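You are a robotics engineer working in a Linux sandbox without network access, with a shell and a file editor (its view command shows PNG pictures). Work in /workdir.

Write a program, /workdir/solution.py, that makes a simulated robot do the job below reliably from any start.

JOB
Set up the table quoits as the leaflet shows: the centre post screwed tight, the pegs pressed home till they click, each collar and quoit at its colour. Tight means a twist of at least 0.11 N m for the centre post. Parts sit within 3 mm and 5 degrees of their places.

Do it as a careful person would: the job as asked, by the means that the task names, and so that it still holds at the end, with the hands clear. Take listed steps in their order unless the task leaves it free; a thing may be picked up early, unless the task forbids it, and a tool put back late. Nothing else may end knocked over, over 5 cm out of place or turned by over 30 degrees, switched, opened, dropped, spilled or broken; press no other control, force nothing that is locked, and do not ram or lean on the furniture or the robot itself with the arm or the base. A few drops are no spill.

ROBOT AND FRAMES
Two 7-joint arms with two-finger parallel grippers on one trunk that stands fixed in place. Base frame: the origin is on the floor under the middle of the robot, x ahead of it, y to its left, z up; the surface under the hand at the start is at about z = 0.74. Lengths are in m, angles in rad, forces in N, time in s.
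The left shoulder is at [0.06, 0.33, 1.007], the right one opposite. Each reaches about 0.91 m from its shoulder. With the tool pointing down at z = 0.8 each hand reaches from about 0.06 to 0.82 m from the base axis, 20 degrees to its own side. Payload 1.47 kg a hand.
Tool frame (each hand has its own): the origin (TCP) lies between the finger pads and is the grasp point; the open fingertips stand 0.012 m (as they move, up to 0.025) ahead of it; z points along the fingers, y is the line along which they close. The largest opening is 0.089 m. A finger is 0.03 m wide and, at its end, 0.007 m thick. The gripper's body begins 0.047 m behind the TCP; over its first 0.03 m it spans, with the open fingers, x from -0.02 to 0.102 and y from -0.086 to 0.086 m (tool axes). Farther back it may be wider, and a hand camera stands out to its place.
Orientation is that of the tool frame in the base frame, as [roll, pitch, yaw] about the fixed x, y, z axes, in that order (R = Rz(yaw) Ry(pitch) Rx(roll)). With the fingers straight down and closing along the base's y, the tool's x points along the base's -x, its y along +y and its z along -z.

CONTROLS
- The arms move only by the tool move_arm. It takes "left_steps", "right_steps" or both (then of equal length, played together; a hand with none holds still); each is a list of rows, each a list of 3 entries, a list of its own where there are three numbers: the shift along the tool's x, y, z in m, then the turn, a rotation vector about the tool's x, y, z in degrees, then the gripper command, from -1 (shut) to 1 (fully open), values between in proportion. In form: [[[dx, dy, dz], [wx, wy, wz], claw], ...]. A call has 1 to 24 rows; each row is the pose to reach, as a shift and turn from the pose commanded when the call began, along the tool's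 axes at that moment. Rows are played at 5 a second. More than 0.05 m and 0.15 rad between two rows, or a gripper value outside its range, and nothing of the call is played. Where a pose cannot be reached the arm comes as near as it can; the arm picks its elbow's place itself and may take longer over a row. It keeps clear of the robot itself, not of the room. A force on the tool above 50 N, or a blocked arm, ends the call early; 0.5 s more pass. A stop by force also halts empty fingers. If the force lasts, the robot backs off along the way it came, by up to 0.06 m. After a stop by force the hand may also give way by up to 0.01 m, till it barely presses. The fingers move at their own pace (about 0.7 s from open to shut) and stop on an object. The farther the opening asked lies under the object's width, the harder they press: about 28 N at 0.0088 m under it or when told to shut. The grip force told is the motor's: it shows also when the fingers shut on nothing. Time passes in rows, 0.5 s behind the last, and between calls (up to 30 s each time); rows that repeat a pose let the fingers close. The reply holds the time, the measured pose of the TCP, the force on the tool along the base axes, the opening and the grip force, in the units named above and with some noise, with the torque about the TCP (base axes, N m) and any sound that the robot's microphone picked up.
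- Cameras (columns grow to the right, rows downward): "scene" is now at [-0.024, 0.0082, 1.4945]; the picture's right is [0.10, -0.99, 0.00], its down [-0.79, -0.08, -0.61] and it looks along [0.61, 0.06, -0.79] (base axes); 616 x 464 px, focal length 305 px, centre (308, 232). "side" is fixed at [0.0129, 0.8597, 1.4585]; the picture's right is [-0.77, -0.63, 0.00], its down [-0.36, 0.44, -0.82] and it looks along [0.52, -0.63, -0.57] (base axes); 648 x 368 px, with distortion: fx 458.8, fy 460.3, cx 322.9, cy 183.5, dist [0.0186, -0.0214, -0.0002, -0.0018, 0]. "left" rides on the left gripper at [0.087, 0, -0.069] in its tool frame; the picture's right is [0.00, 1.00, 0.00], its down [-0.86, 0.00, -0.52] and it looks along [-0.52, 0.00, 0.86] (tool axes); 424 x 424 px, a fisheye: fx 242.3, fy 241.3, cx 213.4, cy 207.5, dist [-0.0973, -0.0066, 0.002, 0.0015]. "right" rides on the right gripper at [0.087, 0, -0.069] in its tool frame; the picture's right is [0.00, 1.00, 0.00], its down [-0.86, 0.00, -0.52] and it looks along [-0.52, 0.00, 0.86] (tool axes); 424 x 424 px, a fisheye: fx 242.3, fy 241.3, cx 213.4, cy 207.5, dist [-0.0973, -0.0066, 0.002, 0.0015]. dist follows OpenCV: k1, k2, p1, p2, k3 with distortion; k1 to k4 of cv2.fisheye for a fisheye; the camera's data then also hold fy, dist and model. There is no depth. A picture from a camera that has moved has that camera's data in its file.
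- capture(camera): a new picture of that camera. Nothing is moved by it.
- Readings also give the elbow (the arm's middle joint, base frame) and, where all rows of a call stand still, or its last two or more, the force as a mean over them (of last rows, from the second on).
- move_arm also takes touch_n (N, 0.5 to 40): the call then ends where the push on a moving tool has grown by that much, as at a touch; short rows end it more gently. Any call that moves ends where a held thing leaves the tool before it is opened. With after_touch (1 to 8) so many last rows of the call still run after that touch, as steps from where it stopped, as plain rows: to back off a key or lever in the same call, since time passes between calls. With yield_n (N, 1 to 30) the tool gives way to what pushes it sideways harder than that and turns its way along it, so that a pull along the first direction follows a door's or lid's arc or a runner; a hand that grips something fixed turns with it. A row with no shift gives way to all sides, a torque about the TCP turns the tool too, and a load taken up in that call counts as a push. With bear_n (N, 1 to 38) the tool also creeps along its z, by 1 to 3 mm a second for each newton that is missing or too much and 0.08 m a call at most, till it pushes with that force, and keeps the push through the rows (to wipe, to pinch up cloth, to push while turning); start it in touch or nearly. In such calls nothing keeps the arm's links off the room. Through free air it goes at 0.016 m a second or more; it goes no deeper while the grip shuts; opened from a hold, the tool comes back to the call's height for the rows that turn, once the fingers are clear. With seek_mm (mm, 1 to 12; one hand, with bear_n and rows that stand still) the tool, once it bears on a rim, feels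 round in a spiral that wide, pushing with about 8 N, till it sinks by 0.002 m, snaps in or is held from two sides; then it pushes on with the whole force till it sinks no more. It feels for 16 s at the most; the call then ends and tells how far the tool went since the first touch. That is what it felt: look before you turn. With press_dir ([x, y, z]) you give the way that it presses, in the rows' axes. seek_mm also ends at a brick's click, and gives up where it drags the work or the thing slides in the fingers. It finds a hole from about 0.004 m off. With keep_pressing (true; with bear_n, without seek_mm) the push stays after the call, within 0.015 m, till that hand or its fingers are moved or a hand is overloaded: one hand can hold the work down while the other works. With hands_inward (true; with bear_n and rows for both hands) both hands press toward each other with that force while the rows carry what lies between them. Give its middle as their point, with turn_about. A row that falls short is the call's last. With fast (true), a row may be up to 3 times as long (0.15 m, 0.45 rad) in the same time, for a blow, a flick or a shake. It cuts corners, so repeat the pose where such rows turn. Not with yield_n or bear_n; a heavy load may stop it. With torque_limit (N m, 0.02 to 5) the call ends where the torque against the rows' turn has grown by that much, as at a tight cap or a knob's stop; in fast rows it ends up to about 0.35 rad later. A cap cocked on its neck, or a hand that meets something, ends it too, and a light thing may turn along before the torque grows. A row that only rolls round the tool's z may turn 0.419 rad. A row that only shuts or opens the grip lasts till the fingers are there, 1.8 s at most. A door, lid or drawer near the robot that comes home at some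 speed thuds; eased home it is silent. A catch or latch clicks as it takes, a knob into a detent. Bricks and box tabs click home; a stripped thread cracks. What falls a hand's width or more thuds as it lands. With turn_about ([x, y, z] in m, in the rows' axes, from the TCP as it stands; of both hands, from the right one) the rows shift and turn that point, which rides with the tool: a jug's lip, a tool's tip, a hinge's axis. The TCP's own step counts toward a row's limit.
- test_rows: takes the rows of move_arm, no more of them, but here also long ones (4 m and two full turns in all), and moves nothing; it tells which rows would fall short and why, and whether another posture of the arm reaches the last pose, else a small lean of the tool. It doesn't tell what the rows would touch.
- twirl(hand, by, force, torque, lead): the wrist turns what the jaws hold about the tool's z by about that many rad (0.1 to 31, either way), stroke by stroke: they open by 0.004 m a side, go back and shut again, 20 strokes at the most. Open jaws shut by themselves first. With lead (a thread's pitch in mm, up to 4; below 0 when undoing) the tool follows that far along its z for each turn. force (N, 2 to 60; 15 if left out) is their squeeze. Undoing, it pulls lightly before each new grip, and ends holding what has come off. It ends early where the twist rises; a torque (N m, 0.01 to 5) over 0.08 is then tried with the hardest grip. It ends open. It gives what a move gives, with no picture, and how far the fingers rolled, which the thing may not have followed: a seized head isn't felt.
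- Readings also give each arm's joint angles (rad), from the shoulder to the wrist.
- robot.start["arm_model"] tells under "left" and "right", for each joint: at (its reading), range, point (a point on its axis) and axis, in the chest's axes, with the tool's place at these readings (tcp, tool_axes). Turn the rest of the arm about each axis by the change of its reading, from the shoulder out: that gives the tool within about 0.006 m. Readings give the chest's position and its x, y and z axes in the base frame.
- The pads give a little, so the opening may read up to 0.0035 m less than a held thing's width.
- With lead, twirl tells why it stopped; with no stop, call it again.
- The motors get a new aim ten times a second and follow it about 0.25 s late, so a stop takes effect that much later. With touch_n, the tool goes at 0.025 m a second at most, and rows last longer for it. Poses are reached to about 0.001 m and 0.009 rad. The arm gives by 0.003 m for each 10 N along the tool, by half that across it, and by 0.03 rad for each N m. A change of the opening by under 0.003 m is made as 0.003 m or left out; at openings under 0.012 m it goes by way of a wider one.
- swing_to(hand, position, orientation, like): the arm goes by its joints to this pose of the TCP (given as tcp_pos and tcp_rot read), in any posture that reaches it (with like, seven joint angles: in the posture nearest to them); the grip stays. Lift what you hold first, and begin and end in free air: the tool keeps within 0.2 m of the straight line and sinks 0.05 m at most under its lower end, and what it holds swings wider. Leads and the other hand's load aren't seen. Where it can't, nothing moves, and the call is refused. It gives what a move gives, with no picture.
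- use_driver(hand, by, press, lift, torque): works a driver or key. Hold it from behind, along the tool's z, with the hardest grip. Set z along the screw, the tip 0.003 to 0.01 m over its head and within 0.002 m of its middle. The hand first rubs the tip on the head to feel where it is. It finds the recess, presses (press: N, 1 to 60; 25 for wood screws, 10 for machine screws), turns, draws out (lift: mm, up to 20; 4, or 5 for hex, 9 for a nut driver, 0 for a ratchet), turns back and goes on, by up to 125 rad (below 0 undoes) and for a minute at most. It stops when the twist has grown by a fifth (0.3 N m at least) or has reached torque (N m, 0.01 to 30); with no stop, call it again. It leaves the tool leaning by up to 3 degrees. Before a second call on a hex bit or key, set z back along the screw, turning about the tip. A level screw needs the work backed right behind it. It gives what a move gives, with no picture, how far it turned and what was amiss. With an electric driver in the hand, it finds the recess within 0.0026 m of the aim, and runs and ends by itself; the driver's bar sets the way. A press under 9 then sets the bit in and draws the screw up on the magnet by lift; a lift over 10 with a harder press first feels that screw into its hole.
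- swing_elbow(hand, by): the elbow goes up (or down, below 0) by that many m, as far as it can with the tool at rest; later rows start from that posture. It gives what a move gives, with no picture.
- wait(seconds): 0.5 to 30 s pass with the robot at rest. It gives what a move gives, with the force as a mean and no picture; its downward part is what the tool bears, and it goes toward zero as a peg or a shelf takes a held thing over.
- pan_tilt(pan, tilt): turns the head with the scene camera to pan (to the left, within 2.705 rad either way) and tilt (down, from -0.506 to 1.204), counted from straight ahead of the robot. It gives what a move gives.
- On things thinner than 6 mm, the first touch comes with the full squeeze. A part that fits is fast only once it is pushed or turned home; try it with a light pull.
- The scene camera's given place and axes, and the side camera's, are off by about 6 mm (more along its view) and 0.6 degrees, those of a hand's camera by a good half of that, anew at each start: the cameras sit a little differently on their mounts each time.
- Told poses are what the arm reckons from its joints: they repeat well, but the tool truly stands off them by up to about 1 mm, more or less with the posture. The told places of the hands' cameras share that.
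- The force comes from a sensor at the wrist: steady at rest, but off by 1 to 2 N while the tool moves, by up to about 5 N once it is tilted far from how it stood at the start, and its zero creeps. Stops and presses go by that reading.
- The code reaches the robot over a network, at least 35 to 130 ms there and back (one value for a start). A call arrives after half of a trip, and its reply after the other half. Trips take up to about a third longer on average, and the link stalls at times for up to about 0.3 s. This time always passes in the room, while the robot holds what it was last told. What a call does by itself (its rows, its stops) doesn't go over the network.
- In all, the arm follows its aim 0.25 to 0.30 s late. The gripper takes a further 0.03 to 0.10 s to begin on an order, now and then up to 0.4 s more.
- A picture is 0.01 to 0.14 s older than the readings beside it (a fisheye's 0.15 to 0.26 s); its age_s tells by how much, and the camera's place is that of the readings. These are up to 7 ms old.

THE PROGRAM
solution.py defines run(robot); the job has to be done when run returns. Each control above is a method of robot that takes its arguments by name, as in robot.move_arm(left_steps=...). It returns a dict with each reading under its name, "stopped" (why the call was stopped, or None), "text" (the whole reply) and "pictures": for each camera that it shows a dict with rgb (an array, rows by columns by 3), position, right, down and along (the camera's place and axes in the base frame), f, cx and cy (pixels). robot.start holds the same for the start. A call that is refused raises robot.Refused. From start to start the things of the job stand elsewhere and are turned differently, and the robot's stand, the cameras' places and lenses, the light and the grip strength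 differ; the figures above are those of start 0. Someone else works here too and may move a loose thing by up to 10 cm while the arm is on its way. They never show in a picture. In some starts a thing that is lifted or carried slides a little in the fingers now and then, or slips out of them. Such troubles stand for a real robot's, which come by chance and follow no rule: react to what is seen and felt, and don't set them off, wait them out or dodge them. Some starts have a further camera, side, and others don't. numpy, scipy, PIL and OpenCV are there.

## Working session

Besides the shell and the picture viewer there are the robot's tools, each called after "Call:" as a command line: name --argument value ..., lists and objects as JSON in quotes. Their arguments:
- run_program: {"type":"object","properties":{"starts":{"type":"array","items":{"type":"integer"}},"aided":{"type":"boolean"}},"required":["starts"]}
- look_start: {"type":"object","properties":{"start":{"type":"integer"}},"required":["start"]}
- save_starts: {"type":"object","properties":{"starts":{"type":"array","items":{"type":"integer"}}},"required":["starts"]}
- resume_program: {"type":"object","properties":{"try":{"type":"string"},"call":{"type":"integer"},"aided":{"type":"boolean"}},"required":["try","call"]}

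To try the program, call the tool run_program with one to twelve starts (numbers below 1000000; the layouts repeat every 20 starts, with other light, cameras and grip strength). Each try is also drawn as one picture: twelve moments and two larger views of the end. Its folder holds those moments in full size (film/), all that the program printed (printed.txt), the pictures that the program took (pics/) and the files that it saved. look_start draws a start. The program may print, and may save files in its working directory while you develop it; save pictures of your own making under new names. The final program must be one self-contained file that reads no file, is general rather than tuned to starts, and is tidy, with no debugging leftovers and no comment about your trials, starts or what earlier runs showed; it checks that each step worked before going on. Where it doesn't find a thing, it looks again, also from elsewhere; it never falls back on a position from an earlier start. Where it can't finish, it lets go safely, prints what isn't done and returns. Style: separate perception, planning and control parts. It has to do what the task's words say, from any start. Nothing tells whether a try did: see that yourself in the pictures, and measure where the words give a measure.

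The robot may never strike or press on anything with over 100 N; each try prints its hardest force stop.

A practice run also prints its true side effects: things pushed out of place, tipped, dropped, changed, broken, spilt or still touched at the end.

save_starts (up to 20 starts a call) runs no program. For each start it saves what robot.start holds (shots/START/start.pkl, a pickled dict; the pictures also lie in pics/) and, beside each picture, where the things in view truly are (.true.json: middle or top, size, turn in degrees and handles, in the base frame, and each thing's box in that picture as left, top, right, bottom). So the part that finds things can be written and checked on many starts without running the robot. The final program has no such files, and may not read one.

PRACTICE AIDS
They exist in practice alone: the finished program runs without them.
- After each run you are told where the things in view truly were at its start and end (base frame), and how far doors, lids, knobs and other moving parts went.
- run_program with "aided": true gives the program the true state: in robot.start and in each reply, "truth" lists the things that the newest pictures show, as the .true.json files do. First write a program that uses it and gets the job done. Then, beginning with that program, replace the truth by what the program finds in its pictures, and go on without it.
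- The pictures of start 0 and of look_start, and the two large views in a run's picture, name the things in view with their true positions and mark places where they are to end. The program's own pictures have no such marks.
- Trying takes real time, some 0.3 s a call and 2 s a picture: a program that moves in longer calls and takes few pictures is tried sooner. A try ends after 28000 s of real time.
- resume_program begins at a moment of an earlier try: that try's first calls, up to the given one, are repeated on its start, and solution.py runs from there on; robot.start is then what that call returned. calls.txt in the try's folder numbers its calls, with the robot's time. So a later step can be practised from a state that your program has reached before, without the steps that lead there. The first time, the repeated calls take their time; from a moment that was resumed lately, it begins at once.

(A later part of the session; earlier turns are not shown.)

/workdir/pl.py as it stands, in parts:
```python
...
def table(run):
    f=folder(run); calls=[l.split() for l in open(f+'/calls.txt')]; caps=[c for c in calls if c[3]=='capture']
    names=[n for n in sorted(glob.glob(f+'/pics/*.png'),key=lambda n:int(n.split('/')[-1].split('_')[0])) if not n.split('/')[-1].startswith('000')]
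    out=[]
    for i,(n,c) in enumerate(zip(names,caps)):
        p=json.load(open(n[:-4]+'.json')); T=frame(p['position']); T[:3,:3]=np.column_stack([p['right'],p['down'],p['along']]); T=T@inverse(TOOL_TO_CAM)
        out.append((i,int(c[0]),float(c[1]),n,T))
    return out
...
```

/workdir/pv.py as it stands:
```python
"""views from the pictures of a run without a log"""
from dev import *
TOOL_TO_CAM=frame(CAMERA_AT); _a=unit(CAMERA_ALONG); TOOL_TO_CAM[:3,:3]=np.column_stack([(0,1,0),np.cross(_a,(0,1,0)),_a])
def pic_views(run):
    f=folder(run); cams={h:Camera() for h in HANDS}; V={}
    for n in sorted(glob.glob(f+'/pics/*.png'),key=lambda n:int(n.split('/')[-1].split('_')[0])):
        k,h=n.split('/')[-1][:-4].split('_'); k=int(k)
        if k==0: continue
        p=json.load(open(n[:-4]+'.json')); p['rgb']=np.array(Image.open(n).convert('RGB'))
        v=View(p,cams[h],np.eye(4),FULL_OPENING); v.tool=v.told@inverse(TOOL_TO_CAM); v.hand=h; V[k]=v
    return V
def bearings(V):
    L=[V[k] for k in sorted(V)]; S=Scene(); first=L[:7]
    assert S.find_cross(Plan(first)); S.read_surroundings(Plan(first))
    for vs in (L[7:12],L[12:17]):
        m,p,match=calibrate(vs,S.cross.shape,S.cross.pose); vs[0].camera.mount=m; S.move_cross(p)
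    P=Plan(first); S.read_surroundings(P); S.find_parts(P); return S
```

Call:
run_program --starts '[182,183,184,185,186,187]'

```text
start 182: the program ran to its end; ended at 890 s after 515 calls; force stops 0; side effects: none; picture: runs/071_start182/film.png
truly, at the start (base frame, m): lower cross bar middle [0.655, 0.15, 0.757], turned -90.0 degrees; upper cross bar middle [0.512, 0.483, 0.758], turned -100.0 degrees; red collar middle [0.586, 0.414, 0.754], turned -100.0 degrees; red quoit middle [0.631, -0.277, 0.753], turned 76.0 degrees; blue collar middle [0.572, 0.684, 0.746], turned 123.0 degrees; blue quoit middle [0.557, -0.085, 0.753], turned -29.0 degrees; yellow collar middle [0.576, 0.361, 0.754], turned -100.0 degrees; yellow quoit middle [0.655, -0.186, 0.753], turned -22.0 degrees; green collar middle [0.595, 0.467, 0.754], turned -100.0 degrees; green quoit middle [0.531, -0.204, 0.753], turned -52.0 degrees; white collar middle [0.605, 0.521, 0.754], turned -100.0 degrees; white quoit middle [0.694, -0.068, 0.753], turned 128.0 degrees; centre post middle [0.66, 0.349, 0.79], turned -100.0 degrees; peg middle [0.697, 0.551, 0.788], turned -100.0 degrees; peg middle [0.688, 0.502, 0.788], turned -100.0 degrees; peg middle [0.679, 0.452, 0.788], turned -100.0 degrees
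truly, at the end (base frame, m): lower cross bar middle [0.652, 0.149, 0.757], turned -91.0 degrees; upper cross bar middle [0.652, 0.149, 0.75], turned -1.0 degrees; red collar middle [0.653, 0.239, 0.767], turned -123.0 degrees; red quoit middle [0.653, 0.237, 0.766], turned 44.0 degrees; blue collar middle [0.651, 0.059, 0.767], turned 73.0 degrees; blue quoit middle [0.651, 0.058, 0.766], turned -9.0 degrees; yellow collar middle [0.562, 0.15, 0.766], turned -161.0 degrees; yellow quoit middle [0.563, 0.151, 0.765], turned 46.0 degrees; green collar middle [0.741, 0.148, 0.766], turned 128.0 degrees; green quoit middle [0.742, 0.148, 0.765], turned -42.0 degrees; white collar middle [0.652, 0.149, 0.766], turned -134.0 degrees; white quoit middle [0.652, 0.149, 0.766], turned 147.0 degrees; centre post middle [0.652, 0.149, 0.802], turned -139.0 degrees; peg middle [0.653, 0.239, 0.785], turned -131.0 degrees; peg middle [0.562, 0.15, 0.786], turned -159.0 degrees; peg middle [0.742, 0.148, 0.785], turned -151.0 degrees
The table quoits are set up.

start 183: the program ran to its end; ended at 903 s after 526 calls; force stops 0; side effects: none; picture: runs/071_start183/film.png
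truly, at the start (base frame, m): lower cross bar middle [0.655, 0.1, 0.757], turned -90.0 degrees; upper cross bar middle [0.531, 0.407, 0.758], turned -88.0 degrees; red collar middle [0.586, 0.36, 0.754], turned 30.0 degrees; red quoit middle [0.618, -0.368, 0.753], turned -52.0 degrees; blue collar middle [0.602, 0.592, 0.746], turned -9.0 degrees; blue quoit middle [0.475, -0.174, 0.753], turned -74.0 degrees; yellow collar middle [0.645, 0.297, 0.754], turned -61.0 degrees; yellow quoit middle [0.631, -0.228, 0.753], turned 54.0 degrees; green collar middle [0.616, 0.409, 0.754], turned -88.0 degrees; green quoit middle [0.535, -0.253, 0.753], turned -81.0 degrees; white collar middle [0.641, 0.459, 0.754], turned -121.0 degrees; white quoit middle [0.586, -0.145, 0.753], turned 8.0 degrees; centre post middle [0.704, 0.307, 0.79], turned -88.0 degrees; peg middle [0.697, 0.512, 0.788], turned -88.0 degrees; peg middle [0.699, 0.462, 0.788], turned -88.0 degrees; peg middle [0.701, 0.412, 0.788], turned -88.0 degrees
truly, at the end (base frame, m): lower cross bar middle [0.654, 0.102, 0.757], turned -90.0 degrees; upper cross bar middle [0.653, 0.101, 0.75], turned 0.0 degrees; red collar middle [0.654, 0.191, 0.767], turned 13.0 degrees; red quoit middle [0.654, 0.192, 0.766], turned 88.0 degrees; blue collar middle [0.654, 0.011, 0.767], turned -69.0 degrees; blue quoit middle [0.655, 0.011, 0.766], turned -54.0 degrees; yellow collar middle [0.563, 0.101, 0.766], turned -88.0 degrees; yellow quoit middle [0.565, 0.102, 0.765], turned 83.0 degrees; green collar middle [0.743, 0.101, 0.766], turned 154.0 degrees; green quoit middle [0.743, 0.102, 0.765], turned -71.0 degrees; white collar middle [0.654, 0.102, 0.766], turned -148.0 degrees; white quoit middle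 [0.654, 0.102, 0.766], turned -80.0 degrees; centre post middle [0.654, 0.102, 0.802], turned -126.0 degrees; peg middle [0.654, 0.191, 0.785], turned -117.0 degrees; peg middle [0.564, 0.101, 0.785], turned -157.0 degrees; peg middle [0.743, 0.101, 0.785], turned -168.0 degrees
The table quoits are set up.

start 184: the program ran to its end; ended at 1131 s after 628 calls; force stops 1, the hardest at 50 N; side effects: none; picture: runs/071_start184/film.png
truly, at the start (base frame, m): lower cross bar middle [0.605, 0.05, 0.757], turned -90.0 degrees; upper cross bar middle [0.437, 0.391, 0.756], turned -105.0 degrees; red collar middle [0.577, 0.307, 0.754], turned -97.0 degrees; red quoit middle [0.587, -0.358, 0.753], turned -46.0 degrees; blue collar middle [0.636, 0.573, 0.746], turned 79.0 degrees; blue quoit middle [0.515, -0.18, 0.753], turned -89.0 degrees; yellow collar middle [0.571, 0.254, 0.754], turned -97.0 degrees; yellow quoit middle [0.606, -0.264, 0.753], turned -89.0 degrees; green collar middle [0.583, 0.361, 0.754], turned -97.0 degrees; green quoit middle [0.43, -0.205, 0.751], turned 40.0 degrees; white collar middle [0.59, 0.415, 0.754], turned -97.0 degrees; white quoit middle [0.605, -0.179, 0.753], turned -89.0 degrees; centre post middle [0.655, 0.247, 0.79], turned -97.0 degrees; peg middle [0.68, 0.45, 0.788], turned -97.0 degrees; peg middle [0.674, 0.401, 0.788], turned -97.0 degrees; peg middle [0.668, 0.351, 0.788], turned -97.0 degrees
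truly, at the end (base frame, m): lower cross bar middle [0.605, 0.054, 0.757], turned -95.0 degrees; upper cross bar middle [0.604, 0.054, 0.75], turned -5.0 degrees; red collar middle [0.613, 0.143, 0.767], turned -128.0 degrees; red quoit middle [0.614, 0.144, 0.766], turned -83.0 degrees; blue collar middle [0.596, -0.036, 0.767], turned 31.0 degrees; blue quoit middle [0.597, -0.035, 0.766], turned -74.0 degrees; yellow collar middle [0.515, 0.062, 0.766], turned -71.0 degrees; yellow quoit middle [0.516, 0.061, 0.765], turned -85.0 degrees; green collar middle [0.694, 0.046, 0.766], turned -79.0 degrees; green quoit middle [0.695, 0.046, 0.765], turned -107.0 degrees; white collar middle [0.605, 0.054, 0.766], turned -135.0 degrees; white quoit middle [0.605, 0.054, 0.766], turned -85.0 degrees; centre post middle [0.605, 0.054, 0.802], turned -141.0 degrees; peg middle [0.515, 0.062, 0.785], turned -132.0 degrees; peg middle [0.694, 0.046, 0.785], turned 159.0 degrees; peg middle [0.596, -0.035, 0.785], turned -172.0 degrees
Setback while trying to put in the peg for blue: the peg for blue left the fingers.
Setback while trying to put on the red collar: the red collar left the fingers.
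The table quoits are set up.

start 185: the program ran to its end; ended at 898 s after 519 calls; force stops 0; side effects: none; picture: runs/071_start185/film.png
truly, at the start (base frame, m): lower cross bar middle [0.655, 0.1, 0.757], turned -90.0 degrees; upper cross bar middle [0.471, 0.402, 0.756], turned -93.0 degrees; red collar middle [0.651, 0.36, 0.754], turned -126.0 degrees; red quoit middle [0.671, -0.302, 0.753], turned -8.0 degrees; blue collar middle [0.592, 0.542, 0.754], turned -73.0 degrees; blue quoit middle [0.529, -0.139, 0.753], turned 105.0 degrees; yellow collar middle [0.637, 0.286, 0.754], turned 86.0 degrees; yellow quoit middle [0.649, -0.217, 0.753], turned -92.0 degrees; green collar middle [0.614, 0.415, 0.754], turned -90.0 degrees; green quoit middle [0.5, -0.248, 0.753], turned -40.0 degrees; white collar middle [0.614, 0.469, 0.754], turned -90.0 degrees; white quoit middle [0.677, -0.132, 0.753], turned 117.0 degrees; centre post middle [0.699, 0.309, 0.79], turned -90.0 degrees; peg middle [0.699, 0.514, 0.788], turned -90.0 degrees; peg middle [0.699, 0.464, 0.788], turned -90.0 degrees; peg middle [0.699, 0.414, 0.788], turned -90.0 degrees
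truly, at the end (base frame, m): lower cross bar middle [0.651, 0.102, 0.757], turned -92.0 degrees; upper cross bar middle [0.651, 0.101, 0.75], turned -1.0 degrees; red collar middle [0.654, 0.191, 0.767], turned -136.0 degrees; red quoit middle [0.654, 0.193, 0.766], turned 110.0 degrees; blue collar middle [0.649, 0.011, 0.767], turned -124.0 degrees; blue quoit middle [0.649, 0.011, 0.766], turned 113.0 degrees; yellow collar middle [0.561, 0.103, 0.766], turned 63.0 degrees; yellow quoit middle [0.561, 0.105, 0.765], turned -64.0 degrees; green collar middle [0.74, 0.099, 0.766], turned 139.0 degrees; green quoit middle [0.742, 0.098, 0.765], turned -32.0 degrees; white collar middle [0.652, 0.101, 0.766], turned -129.0 degrees; white quoit middle [0.651, 0.101, 0.766], turned -125.0 degrees; centre post middle [0.651, 0.102, 0.802], turned -131.0 degrees; peg middle [0.654, 0.191, 0.785], turned -122.0 degrees; peg middle [0.561, 0.103, 0.785], turned -160.0 degrees; peg middle [0.741, 0.099, 0.785], turned 178.0 degrees
The table quoits are set up.

start 186: the program ran to its end; ended at 881 s after 516 calls; force stops 0; side effects: none; picture: runs/071_start186/film.png
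truly, at the start (base frame, m): lower cross bar middle [0.605, 0.1, 0.757], turned -90.0 degrees; upper cross bar middle [0.475, 0.415, 0.758], turned -90.0 degrees; red collar middle [0.56, 0.361, 0.754], turned -90.0 degrees; red quoit middle [0.64, -0.393, 0.745], turned 91.0 degrees; blue collar middle [0.507, 0.595, 0.746], turned 39.0 degrees; blue quoit middle [0.495, -0.104, 0.753], turned 24.0 degrees; yellow collar middle [0.604, 0.307, 0.754], turned 150.0 degrees; yellow quoit middle [0.603, -0.231, 0.753], turned 3.0 degrees; green collar middle [0.56, 0.415, 0.754], turned -90.0 degrees; green quoit middle [0.404, -0.208, 0.75], turned -126.0 degrees; white collar middle [0.56, 0.469, 0.754], turned -90.0 degrees; white quoit middle [0.589, -0.102, 0.753], turned 37.0 degrees; centre post middle [0.645, 0.31, 0.79], turned -90.0 degrees; peg middle [0.645, 0.515, 0.788], turned -90.0 degrees; peg middle [0.645, 0.465, 0.788], turned -90.0 degrees; peg middle [0.645, 0.415, 0.788], turned -90.0 degrees
truly, at the end (base frame, m): lower cross bar middle [0.605, 0.105, 0.757], turned -91.0 degrees; upper cross bar middle [0.604, 0.105, 0.75], turned -1.0 degrees; red collar middle [0.607, 0.195, 0.767], turned -102.0 degrees; red quoit middle [0.607, 0.195, 0.766], turned -149.0 degrees; blue collar middle [0.603, 0.016, 0.767], turned -22.0 degrees; blue quoit middle [0.603, 0.016, 0.766], turned 33.0 degrees; yellow collar middle [0.514, 0.107, 0.766], turned 110.0 degrees; yellow quoit middle [0.516, 0.107, 0.765], turned 42.0 degrees; green collar middle [0.695, 0.104, 0.766], turned 178.0 degrees; green quoit middle [0.695, 0.105, 0.765], turned -168.0 degrees; white collar middle [0.604, 0.106, 0.766], turned -136.0 degrees; white quoit middle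 [0.605, 0.104, 0.766], turned 164.0 degrees; centre post middle [0.605, 0.105, 0.802], turned -130.0 degrees; peg middle [0.607, 0.195, 0.785], turned -120.0 degrees; peg middle [0.514, 0.107, 0.785], turned -160.0 degrees; peg middle [0.695, 0.104, 0.785], turned -171.0 degrees
The table quoits are set up.

start 187: the program ran to its end; ended at 883 s after 505 calls; force stops 0; side effects: none; picture: runs/071_start187/film.png
truly, at the start (base frame, m): lower cross bar middle [0.605, 0.05, 0.757], turned -90.0 degrees; upper cross bar middle [0.438, 0.38, 0.758], turned -97.0 degrees; red collar middle [0.601, 0.312, 0.754], turned -20.0 degrees; red quoit middle [0.594, -0.389, 0.753], turned -160.0 degrees; blue collar middle [0.623, 0.572, 0.746], turned -174.0 degrees; blue quoit middle [0.487, -0.272, 0.753], turned 77.0 degrees; yellow collar middle [0.603, 0.247, 0.754], turned 158.0 degrees; yellow quoit middle [0.581, -0.294, 0.753], turned -93.0 degrees; green collar middle [0.573, 0.371, 0.754], turned 156.0 degrees; green quoit middle [0.456, -0.359, 0.753], turned 95.0 degrees; white collar middle [0.56, 0.419, 0.754], turned -90.0 degrees; white quoit middle [0.619, -0.216, 0.753], turned -30.0 degrees; centre post middle [0.645, 0.26, 0.79], turned -90.0 degrees; peg middle [0.645, 0.465, 0.788], turned -90.0 degrees; peg middle [0.645, 0.415, 0.788], turned -90.0 degrees; peg middle [0.645, 0.365, 0.788], turned -90.0 degrees
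truly, at the end (base frame, m): lower cross bar middle [0.597, 0.051, 0.757], turned -89.0 degrees; upper cross bar middle [0.598, 0.052, 0.75], turned 1.0 degrees; red collar middle [0.596, 0.141, 0.767], turned -41.0 degrees; red quoit middle [0.597, 0.142, 0.766], turned -30.0 degrees; blue collar middle [0.598, -0.039, 0.767], turned 128.0 degrees; blue quoit middle [0.598, -0.038, 0.766], turned 97.0 degrees; yellow collar middle [0.508, 0.05, 0.766], turned 129.0 degrees; yellow quoit middle [0.507, 0.05, 0.765], turned -64.0 degrees; green collar middle [0.687, 0.053, 0.766], turned -176.0 degrees; green quoit middle [0.688, 0.051, 0.765], turned -124.0 degrees; white collar middle [0.597, 0.051, 0.766], turned -135.0 degrees; white quoit middle [0.597, 0.05, 0.766], turned 111.0 degrees; centre post middle [0.597, 0.051, 0.802], turned -127.0 degrees; peg middle [0.596, 0.141, 0.785], turned -120.0 degrees; peg middle [0.508, 0.05, 0.785], turned -169.0 degrees; peg middle [0.686, 0.053, 0.786], turned -159.0 degrees
The table quoits are set up.
```

```bash
cd /workdir && cmp solution.py old/final_070.py && echo same && wc -l solution.py && ls runs | tail -20 && ls runs/071_184* 
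```

```text
same
2222 solution.py
062_start174
063_start174
064_start175
065_start175
066_start175
067_start175
068_start174
069_start175
070_start176
070_start177
070_start178
070_start179
070_start180
070_start181
071_start182
071_start183
071_start184
071_start185
071_start186
071_start187ls: cannot access 'runs/071_184*': No such file or directory
```

```bash
cd /workdir && d=$(ls -d runs/071_184*) && cat $d/printed.txt | tail -40; grep -n -i "force\|stopp" $d/calls.txt | head -20; cat pl.py | head -40
```

```text
"""pl.py RUN [first last]: the pictures of a final-build run with call number, time and TCP;  pm(run, ids) montage"""
import sys
from pv import *
def table(run):
    f=folder(run); calls=[l.split() for l in open(f+'/calls.txt')]; caps=[c for c in calls if c[3]=='capture']
    names=[n for n in sorted(glob.glob(f+'/pics/*.png'),key=lambda n:int(n.split('/')[-1].split('_')[0])) if not n.split('/')[-1].startswith('000')]
    out=[]
    for i,(n,c) in enumerate(zip(names,caps)):
        p=json.load(open(n[:-4]+'.json')); T=frame(p['position']); T[:3,:3]=np.column_stack([p['right'],p['down'],p['along']]); T=T@inverse(TOOL_TO_CAM)
        out.append((i,int(c[0]),float(c[1]),n,T))
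    return out
def pm(run,ids,crop=(60,100,364,404),scale=1.05,cols=4,out='/tmp/m.png'):
    R=table(run); ims=[]
    for i in ids:
        im=np.array(Image.open(R[i][3]).convert('RGB'))[crop[1]:crop[3],crop[0]:crop[2]]; im=cv2.resize(im,None,fx=scale,fy=scale,interpolation=cv2.INTER_CUBIC)
        cv2.putText(im,'%d c%d'%(i,R[i][1]),(4,16),0,.55,(255,255,0),2); ims.append(im)
    while len(ims)%cols: ims.append(0*ims[0])
    Image.fromarray(np.vstack([np.hstack(ims[i:i+cols]) for i in range(0,len(ims),cols)])).save(out)
if __name__=='__main__':
    a,b=(int(sys.argv[2]),int(sys.argv[3])) if len(sys.argv)>2 else (0,9999)
    for i,c,t,n,T in table(sys.argv[1])[a:b]:
        if T[2,3]<0.93: print(i,'c%d'%c,int(t),n.split('_')[-1][0],T[:3,3].round(3),'tilt',round(180-np.degrees(lean_of(T))))ls: cannot access 'runs/071_184*': No such file or directory
grep: /calls.txt: No such file or directory
```

```bash
cd /workdir && d=runs/071_start184; ls $d; cat $d/printed.txt | tail -40; head -5 $d/calls.txt; grep -n -i "stop" $d/calls.txt | head -40; wc -l $d/calls.txt
```

```text
calls.txt
film
film.png
pics
printed.txt
solution.py
Setback while trying to put in the peg for blue: the peg for blue left the fingers.
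Setback while trying to put on the red collar: the red collar left the fingers.
The table quoits are set up.
1 5.4 s move_arm
2 7.4 s move_arm
3 8.8 s swing_to
4 14.2 s move_arm
5 16.2 s move_arm
628 runs/071_start184/calls.txt
```

```bash
cd /workdir && for d in runs/070_start* runs/071_start*; do echo "== $d"; cat $d/printed.txt | tail -12; done
```

```text
== runs/070_start176
The table quoits are set up.
== runs/070_start177
The table quoits are set up.
== runs/070_start178
The table quoits are set up.
== runs/070_start179
Setback while trying to put in the peg for blue: the peg for blue left the fingers.
Setback while trying to put on the blue collar: the blue collar is not where it was.
The table quoits are set up.
== runs/070_start180
Setback while trying to put on the yellow collar: the yellow collar left the fingers.
Setback while trying to put on the yellow collar: the yellow collar is not where it was.
The table quoits are set up.
== runs/070_start181
The table quoits are set up.
== runs/071_start182
The table quoits are set up.
== runs/071_start183
The table quoits are set up.
== runs/071_start184
Setback while trying to put in the peg for blue: the peg for blue left the fingers.
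Setback while trying to put on the red collar: the red collar left the fingers.
The table quoits are set up.
== runs/071_start185
The table quoits are set up.
== runs/071_start186
The table quoits are set up.
== runs/071_start187
The table quoits are set up.
```

View /workdir/runs/071_start184/film.png

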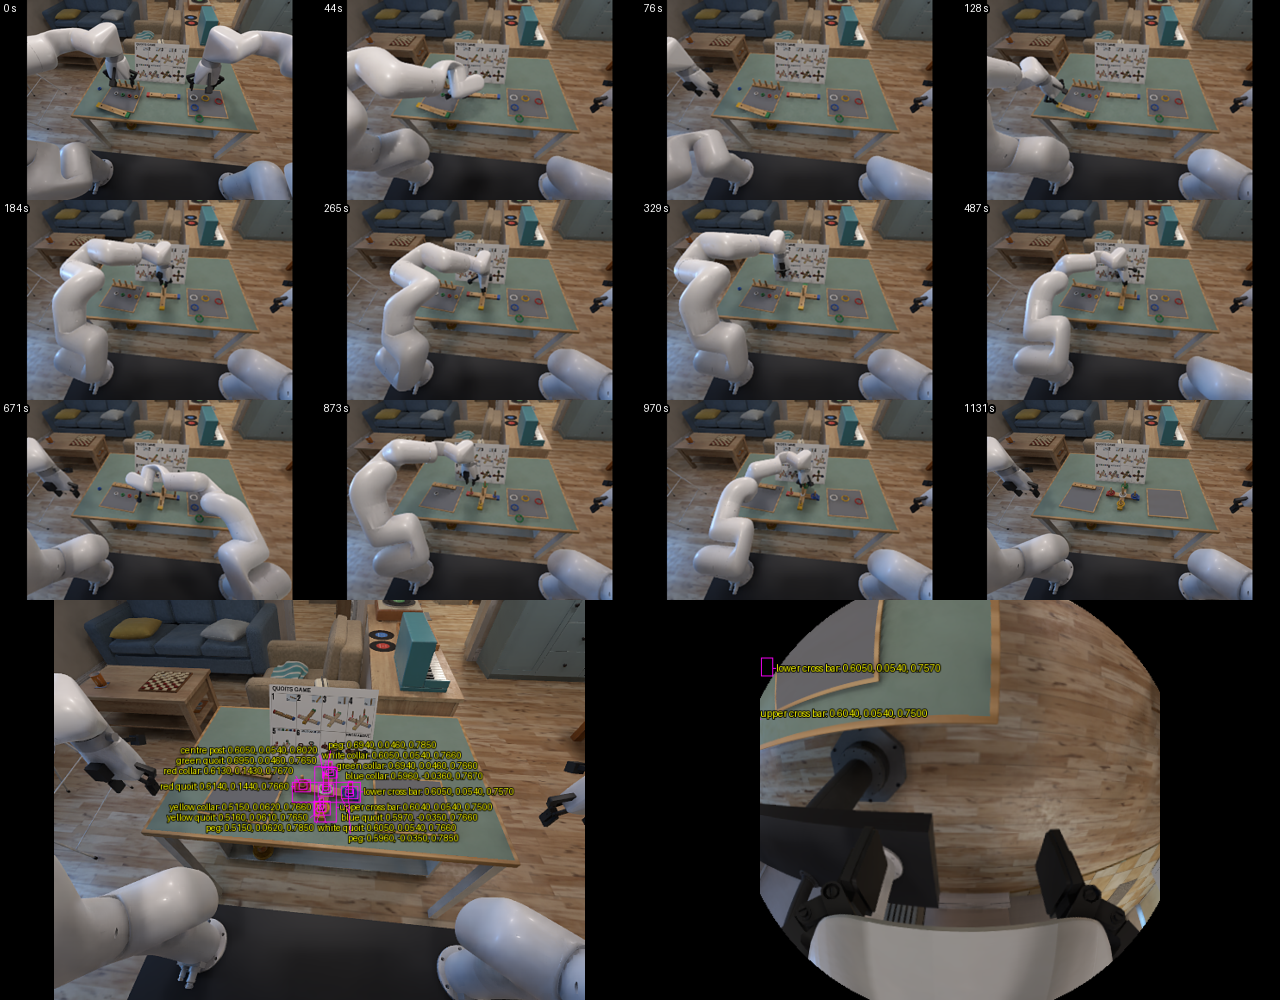

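```bash
cd /workdir && ls runs/071_start184/film; python3 pl.py 071_184 | head -150
```

```text
00_0s.png
01_44s.png
02_76s.png
03_128s.png
04_184s.png
05_265s.png
06_329s.png
07_487s.png
08_671s.png
09_873s.png
10_970s.png
11_1131s.png
3 c15 36 l [0.464 0.521 0.929] tilt 46
5 c19 44 l [0.471 0.224 0.929] tilt 46
7 c23 55 l [0.622 0.088 0.891] tilt 0
8 c25 58 l [0.568 0.039 0.856] tilt 31
9 c27 62 l [0.635 0.037 0.881] tilt 0
10 c29 66 l [0.586 0.017 0.891] tilt 1
11 c31 69 l [0.549 0.037 0.921] tilt 0
12 c36 87 r [0.581 0.081 0.891] tilt 0
13 c38 90 r [0.598 0.011 0.855] tilt 31
14 c40 94 r [0.632 0.069 0.881] tilt 0
15 c42 98 r [0.626 0.017 0.891] tilt 0
16 c44 101 r [ 0.592 -0.006  0.921] tilt 0
17 c48 127 l [0.449 0.436 0.885] tilt 10
18 c51 131 l [0.448 0.437 0.803] tilt 10
19 c56 137 l [0.447 0.436 0.793] tilt 12
20 c59 144 l [0.558 0.05  0.848] tilt 8
21 c64 150 l [0.556 0.05  0.799] tilt 11
22 c68 156 l [0.556 0.049 0.883] tilt 11
23 c70 159 l [0.657 0.246 0.887] tilt 0
24 c73 162 l [0.657 0.246 0.847] tilt 0
25 c78 168 l [0.657 0.245 0.837] tilt 0
26 c80 173 l [0.606 0.049 0.898] tilt 0
27 c85 179 l [0.606 0.049 0.851] tilt 0
28 c89 184 l [0.606 0.049 0.882] tilt 0
29 c91 189 l [0.606 0.05  0.878] tilt 0
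30 c159 316 l [0.663 0.301 0.883] tilt 0
31 c162 320 l [0.663 0.301 0.84 ] tilt 0
32 c167 326 l [0.662 0.301 0.829] tilt 0
36 c179 352 l [0.464 0.521 0.93 ] tilt 46
38 c183 360 l [0.471 0.223 0.93 ] tilt 46
40 c187 393 l [0.668 0.35  0.883] tilt 0
41 c190 396 l [0.669 0.35  0.84 ] tilt 0
42 c195 402 l [0.669 0.35  0.83 ] tilt 0
43 c198 409 l [ 0.601 -0.038  0.917] tilt 0
44 c203 415 l [ 0.601 -0.038  0.855] tilt 0
45 c223 441 l [ 0.601 -0.039  0.884] tilt 1
46 c225 446 l [0.672 0.399 0.886] tilt 8
47 c228 450 l [0.674 0.398 0.841] tilt 8
48 c233 456 l [0.674 0.399 0.83 ] tilt 8
49 c236 462 l [0.696 0.047 0.917] tilt 8
50 c238 464 l [0.696 0.047 0.855] tilt 8
51 c257 489 l [0.694 0.047 0.884] tilt 8
52 c259 493 l [0.681 0.449 0.882] tilt 0
53 c262 496 l [0.681 0.45  0.839] tilt 0
54 c267 502 l [0.682 0.45  0.829] tilt 0
55 c270 509 l [0.516 0.057 0.917] tilt 0
56 c272 511 l [0.516 0.058 0.855] tilt 0
57 c291 536 l [0.516 0.058 0.884] tilt 0
58 c295 548 r [0.653 0.19  0.888] tilt 34
59 c299 560 l [0.66  0.19  0.884] tilt 0
60 c304 574 r [0.654 0.19  0.887] tilt 34
61 c307 578 r [0.654 0.19  0.801] tilt 34
62 c312 585 r [0.653 0.19  0.791] tilt 34
63 c320 606 r [ 0.477 -0.017  0.884] tilt 58
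64 c323 610 r [ 0.479 -0.018  0.797] tilt 58
65 c328 617 r [ 0.479 -0.017  0.787] tilt 58
66 c331 626 r [0.592 0.151 0.927] tilt 32
67 c336 632 r [0.593 0.152 0.865] tilt 32
68 c368 673 r [0.594 0.151 0.888] tilt 32
69 c383 701 l [0.637 0.572 0.881] tilt 0
70 c386 705 l [0.637 0.572 0.795] tilt 0
71 c391 711 l [0.637 0.571 0.786] tilt 0
72 c394 719 l [ 0.598 -0.035  0.884] tilt 0
73 c399 729 l [ 0.598 -0.036  0.882] tilt 0
74 c401 734 l [0.586 0.358 0.882] tilt 8
75 c404 738 l [0.585 0.358 0.804] tilt 8
76 c409 744 l [0.586 0.357 0.794] tilt 8
77 c411 750 l [0.698 0.043 0.885] tilt 8
78 c419 763 l [0.698 0.042 0.884] tilt 8
79 c421 767 l [0.573 0.254 0.883] tilt 0
80 c424 770 l [0.573 0.254 0.804] tilt 0
81 c429 776 l [0.573 0.253 0.794] tilt 0
82 c431 781 l [0.516 0.061 0.884] tilt 0
83 c435 789 l [0.517 0.061 0.882] tilt 0
84 c437 793 l [0.578 0.307 0.881] tilt 0
85 c440 796 l [0.578 0.307 0.803] tilt 0
86 c445 802 l [0.578 0.307 0.793] tilt 1
90 c458 828 l [0.464 0.521 0.929] tilt 46
92 c462 836 l [0.472 0.224 0.929] tilt 46
94 c466 850 l [0.579 0.307 0.882] tilt 1
95 c469 853 l [0.578 0.307 0.804] tilt 1
96 c474 859 l [0.578 0.307 0.794] tilt 1
97 c476 863 l [0.615 0.142 0.884] tilt 0
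98 c481 873 l [0.614 0.143 0.882] tilt 0
99 c483 878 l [0.591 0.414 0.882] tilt 0
100 c486 882 l [0.591 0.414 0.803] tilt 0
101 c491 888 l [0.592 0.415 0.794] tilt 0
102 c494 895 l [0.607 0.053 0.884] tilt 0
103 c500 906 l [0.606 0.053 0.882] tilt 0
104 c502 909 l [ 0.515 -0.179  0.876] tilt 1
105 c505 913 l [ 0.516 -0.179  0.8  ] tilt 1
106 c510 919 l [ 0.515 -0.179  0.79 ] tilt 0
107 c512 924 l [ 0.596 -0.035  0.881] tilt 1
108 c523 939 l [ 0.597 -0.036  0.877] tilt 0
109 c525 943 l [ 0.428 -0.205  0.879] tilt 11
110 c528 948 l [ 0.427 -0.205  0.796] tilt 11
111 c533 955 l [ 0.426 -0.205  0.786] tilt 11
112 c536 962 l [0.695 0.045 0.881] tilt 0
113 c544 973 l [0.696 0.045 0.878] tilt 0
114 c549 987 r [ 0.607 -0.266  0.876] tilt 0
115 c552 990 r [ 0.607 -0.266  0.8  ] tilt 0
116 c557 997 r [ 0.607 -0.265  0.79 ] tilt 0
117 c559 1003 r [0.515 0.061 0.88 ] tilt 1
118 c566 1012 r [0.517 0.06  0.876] tilt 0
119 c568 1017 r [ 0.588 -0.355  0.88 ] tilt 14
120 c571 1020 r [ 0.589 -0.355  0.803] tilt 14
121 c576 1027 r [ 0.589 -0.355  0.794] tilt 14
122 c579 1034 r [0.617 0.144 0.884] tilt 14
123 c588 1046 r [0.617 0.148 0.88 ] tilt 14
124 c592 1065 l [ 0.607 -0.179  0.881] tilt 34
125 c595 1069 l [ 0.607 -0.178  0.804] tilt 34
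126 c600 1076 l [ 0.606 -0.178  0.795] tilt 34
127 c602 1081 l [0.606 0.055 0.885] tilt 34
128 c613 1096 l [0.605 0.055 0.882] tilt 35
129 c615 1099 l [0.6   0.026 0.918] tilt 8
130 c618 1105 l [0.625 0.074 0.919] tilt 9
131 c623 1117 r [0.627 0.035 0.919] tilt 9
132 c626 1124 r [0.596 0.08  0.919] tilt 8
```

```bash
cd /workdir && cat > endm.py <<'E'
from pl import *
runs=['070_%d'%s for s in range(176,182)]+['071_%d'%s for s in range(182,188)]
for part,rs in enumerate((runs[:6],runs[6:])):
    ims=[]
    for r in rs:
        R=table(r); hand=[x for x in R if not x[3].endswith(('scene.png','side.png'))][-4:]
        for x in (hand[0],hand[2]):
            im=np.array(Image.open(x[3]).convert('RGB'))[70:350,72:352]; im=cv2.resize(im,None,fx=1.5,fy=1.5,interpolation=cv2.INTER_CUBIC)
            cv2.putText(im,r,(4,16),0,.55,(255,255,0),2); ims.append(im)
    Image.fromarray(np.vstack([np.hstack(ims[i:i+4]) for i in range(0,len(ims),4)])).save('/tmp/end%d.png'%part)
E
python3 endm.py; grep -n "def press_home" -A48 solution.py
```

```text
2114:    def press_home(self, peg):
2115-        """Press on the top of a peg with the shut fingertips, and rock it, for it clicks only while it is upright.
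2116-
2117-        Without a click it is home only if it is as low as its seat. One that stands on the cross is taken up again.
2118-        """
2119-        way = touching(self.scene, peg, apply(peg.pose, (0, 0, PEG.height / 2)))
2120-        if way is None:
2121-            raise Setback("no hand gets to the top of the %s" % peg.name)
2122-        hand, goal, _ = way
2123-        arm, clicks = self.arms[hand], self.link.clicks
2124-        arm.asked = 0.0
2125-        self.travel(arm, shifted(goal, 0.025 * UP))
2126-        if not arm.feel(shifted(goal, -0.003 * UP), 3):
2127-            self.scene.book(peg, False)
2128-            raise Setback("the fingertips did not meet the %s" % peg.name)
2129-        proud = arm.pose[2, 3] - goal[2, 3]
2130-        if proud > TENON - 0.003:
2131-            self.scene.book(peg, False)
2132-            peg.pose = shifted(self.scene.target(peg), TENON * UP)
2133-            return self.withdraw(arm)
2134-        clicked = self.link.clicks > clicks or self.press(arm, goal[2, 3] - 0.004, np.diff(SPIRAL, axis=0))
2135-        peg.fast = clicked or proud < 0.0025
2136-        self.withdraw(arm)
2137-        if not peg.fast:
2138-            raise Setback("the %s does not go home" % peg.name)
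2139-
2140-    def thread_ring(self, ring):
2141-        arm = self.take(ring)
2142-        goal = self.hover(arm, (self.overhead(ring),))
2143-        if isinstance(ring.shape, Quoit):
2144-            arm.move(shifted(goal, 0.02 * UP))
2145-            arm.trim(shifted(goal, 0.02 * UP))
2146-        self.lower(arm, goal, 0.04)
2147-        self.leave(arm)
2148-
2149-    def to_do(self):
2150-        """What is left of the leaflet's steps, in their order, as (words, action, part)."""
2151-        scene = self.scene
2152-        steps = [(scene.upper.seated, "lay the %s", self.lay_upper_bar, scene.upper),
2153-                 (scene.post.seated, "stand the %s on the cross", self.stand_post, scene.post),
2154-                 (scene.post.fast, "screw the %s tight", self.screw_post, scene.post)]
2155-        for peg in scene.pegs:
2156-            steps += [(peg.seated, "put in the %s", self.insert_peg, peg),
2157-                      (peg.fast, "press home the %s", self.press_home, peg)]
2158-        steps += [(ring.seated, "put on the %s", self.thread_ring, ring) for ring in scene.collars + scene.quoits]
2159-        return [(words % part.name, action, part) for done, words, action, part in steps if not done]
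2160-
2161-    def recover(self, part):
2162-        """After a setback: take the hands up and see how things stand."""
```

View /tmp/end0.png

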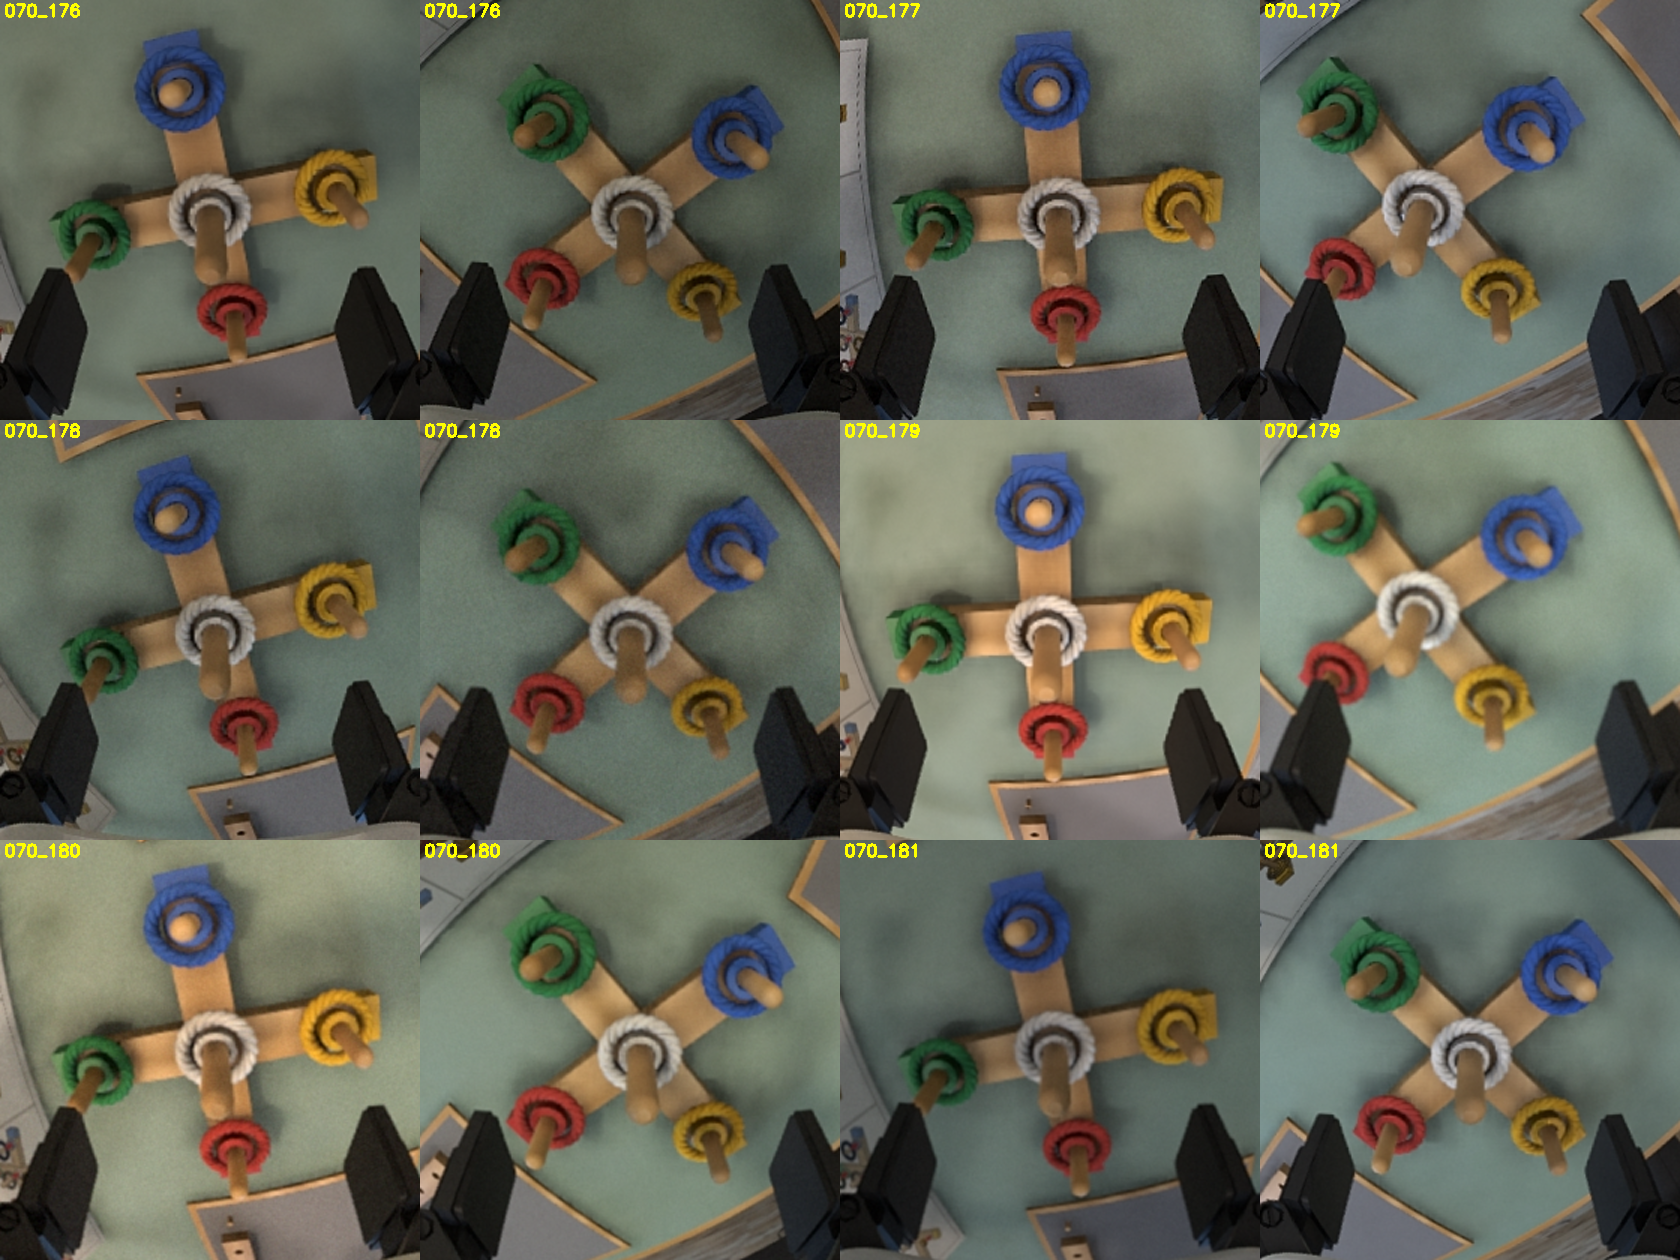

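View /tmp/end1.png

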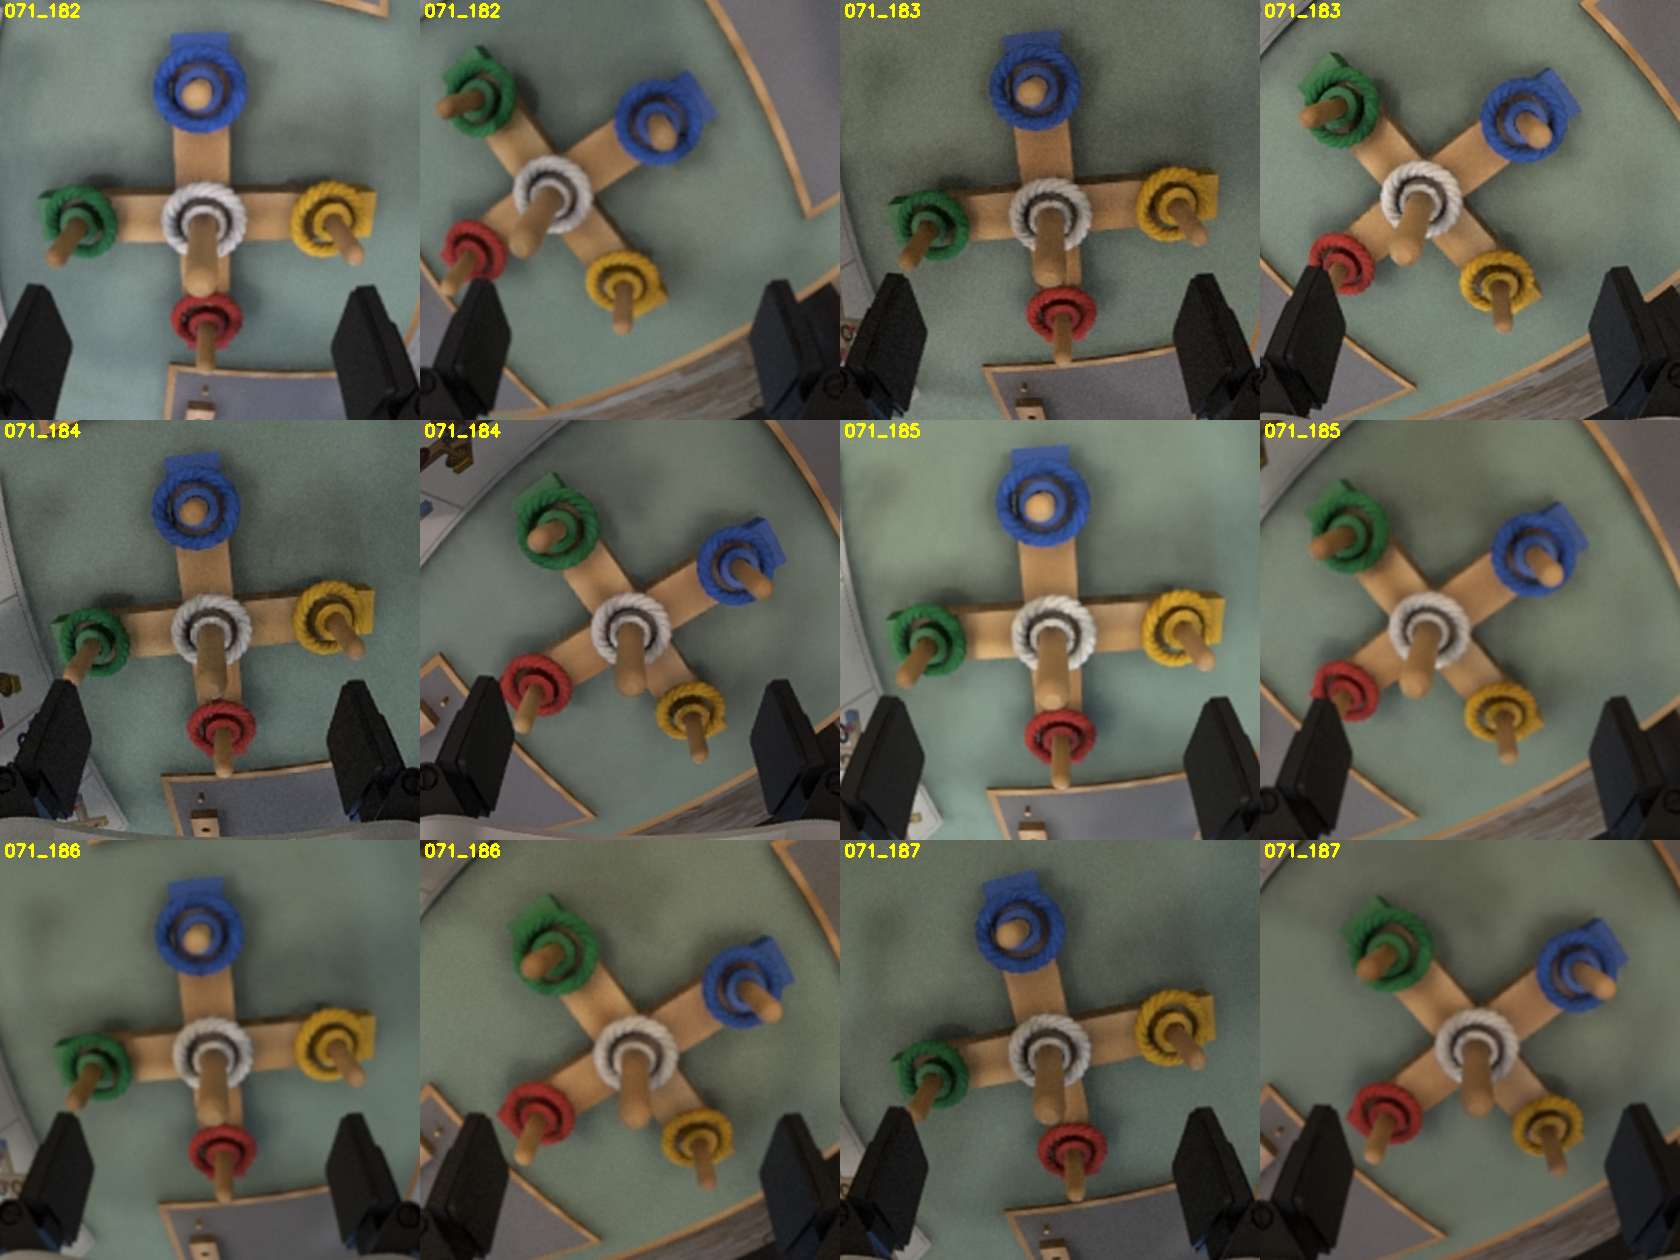

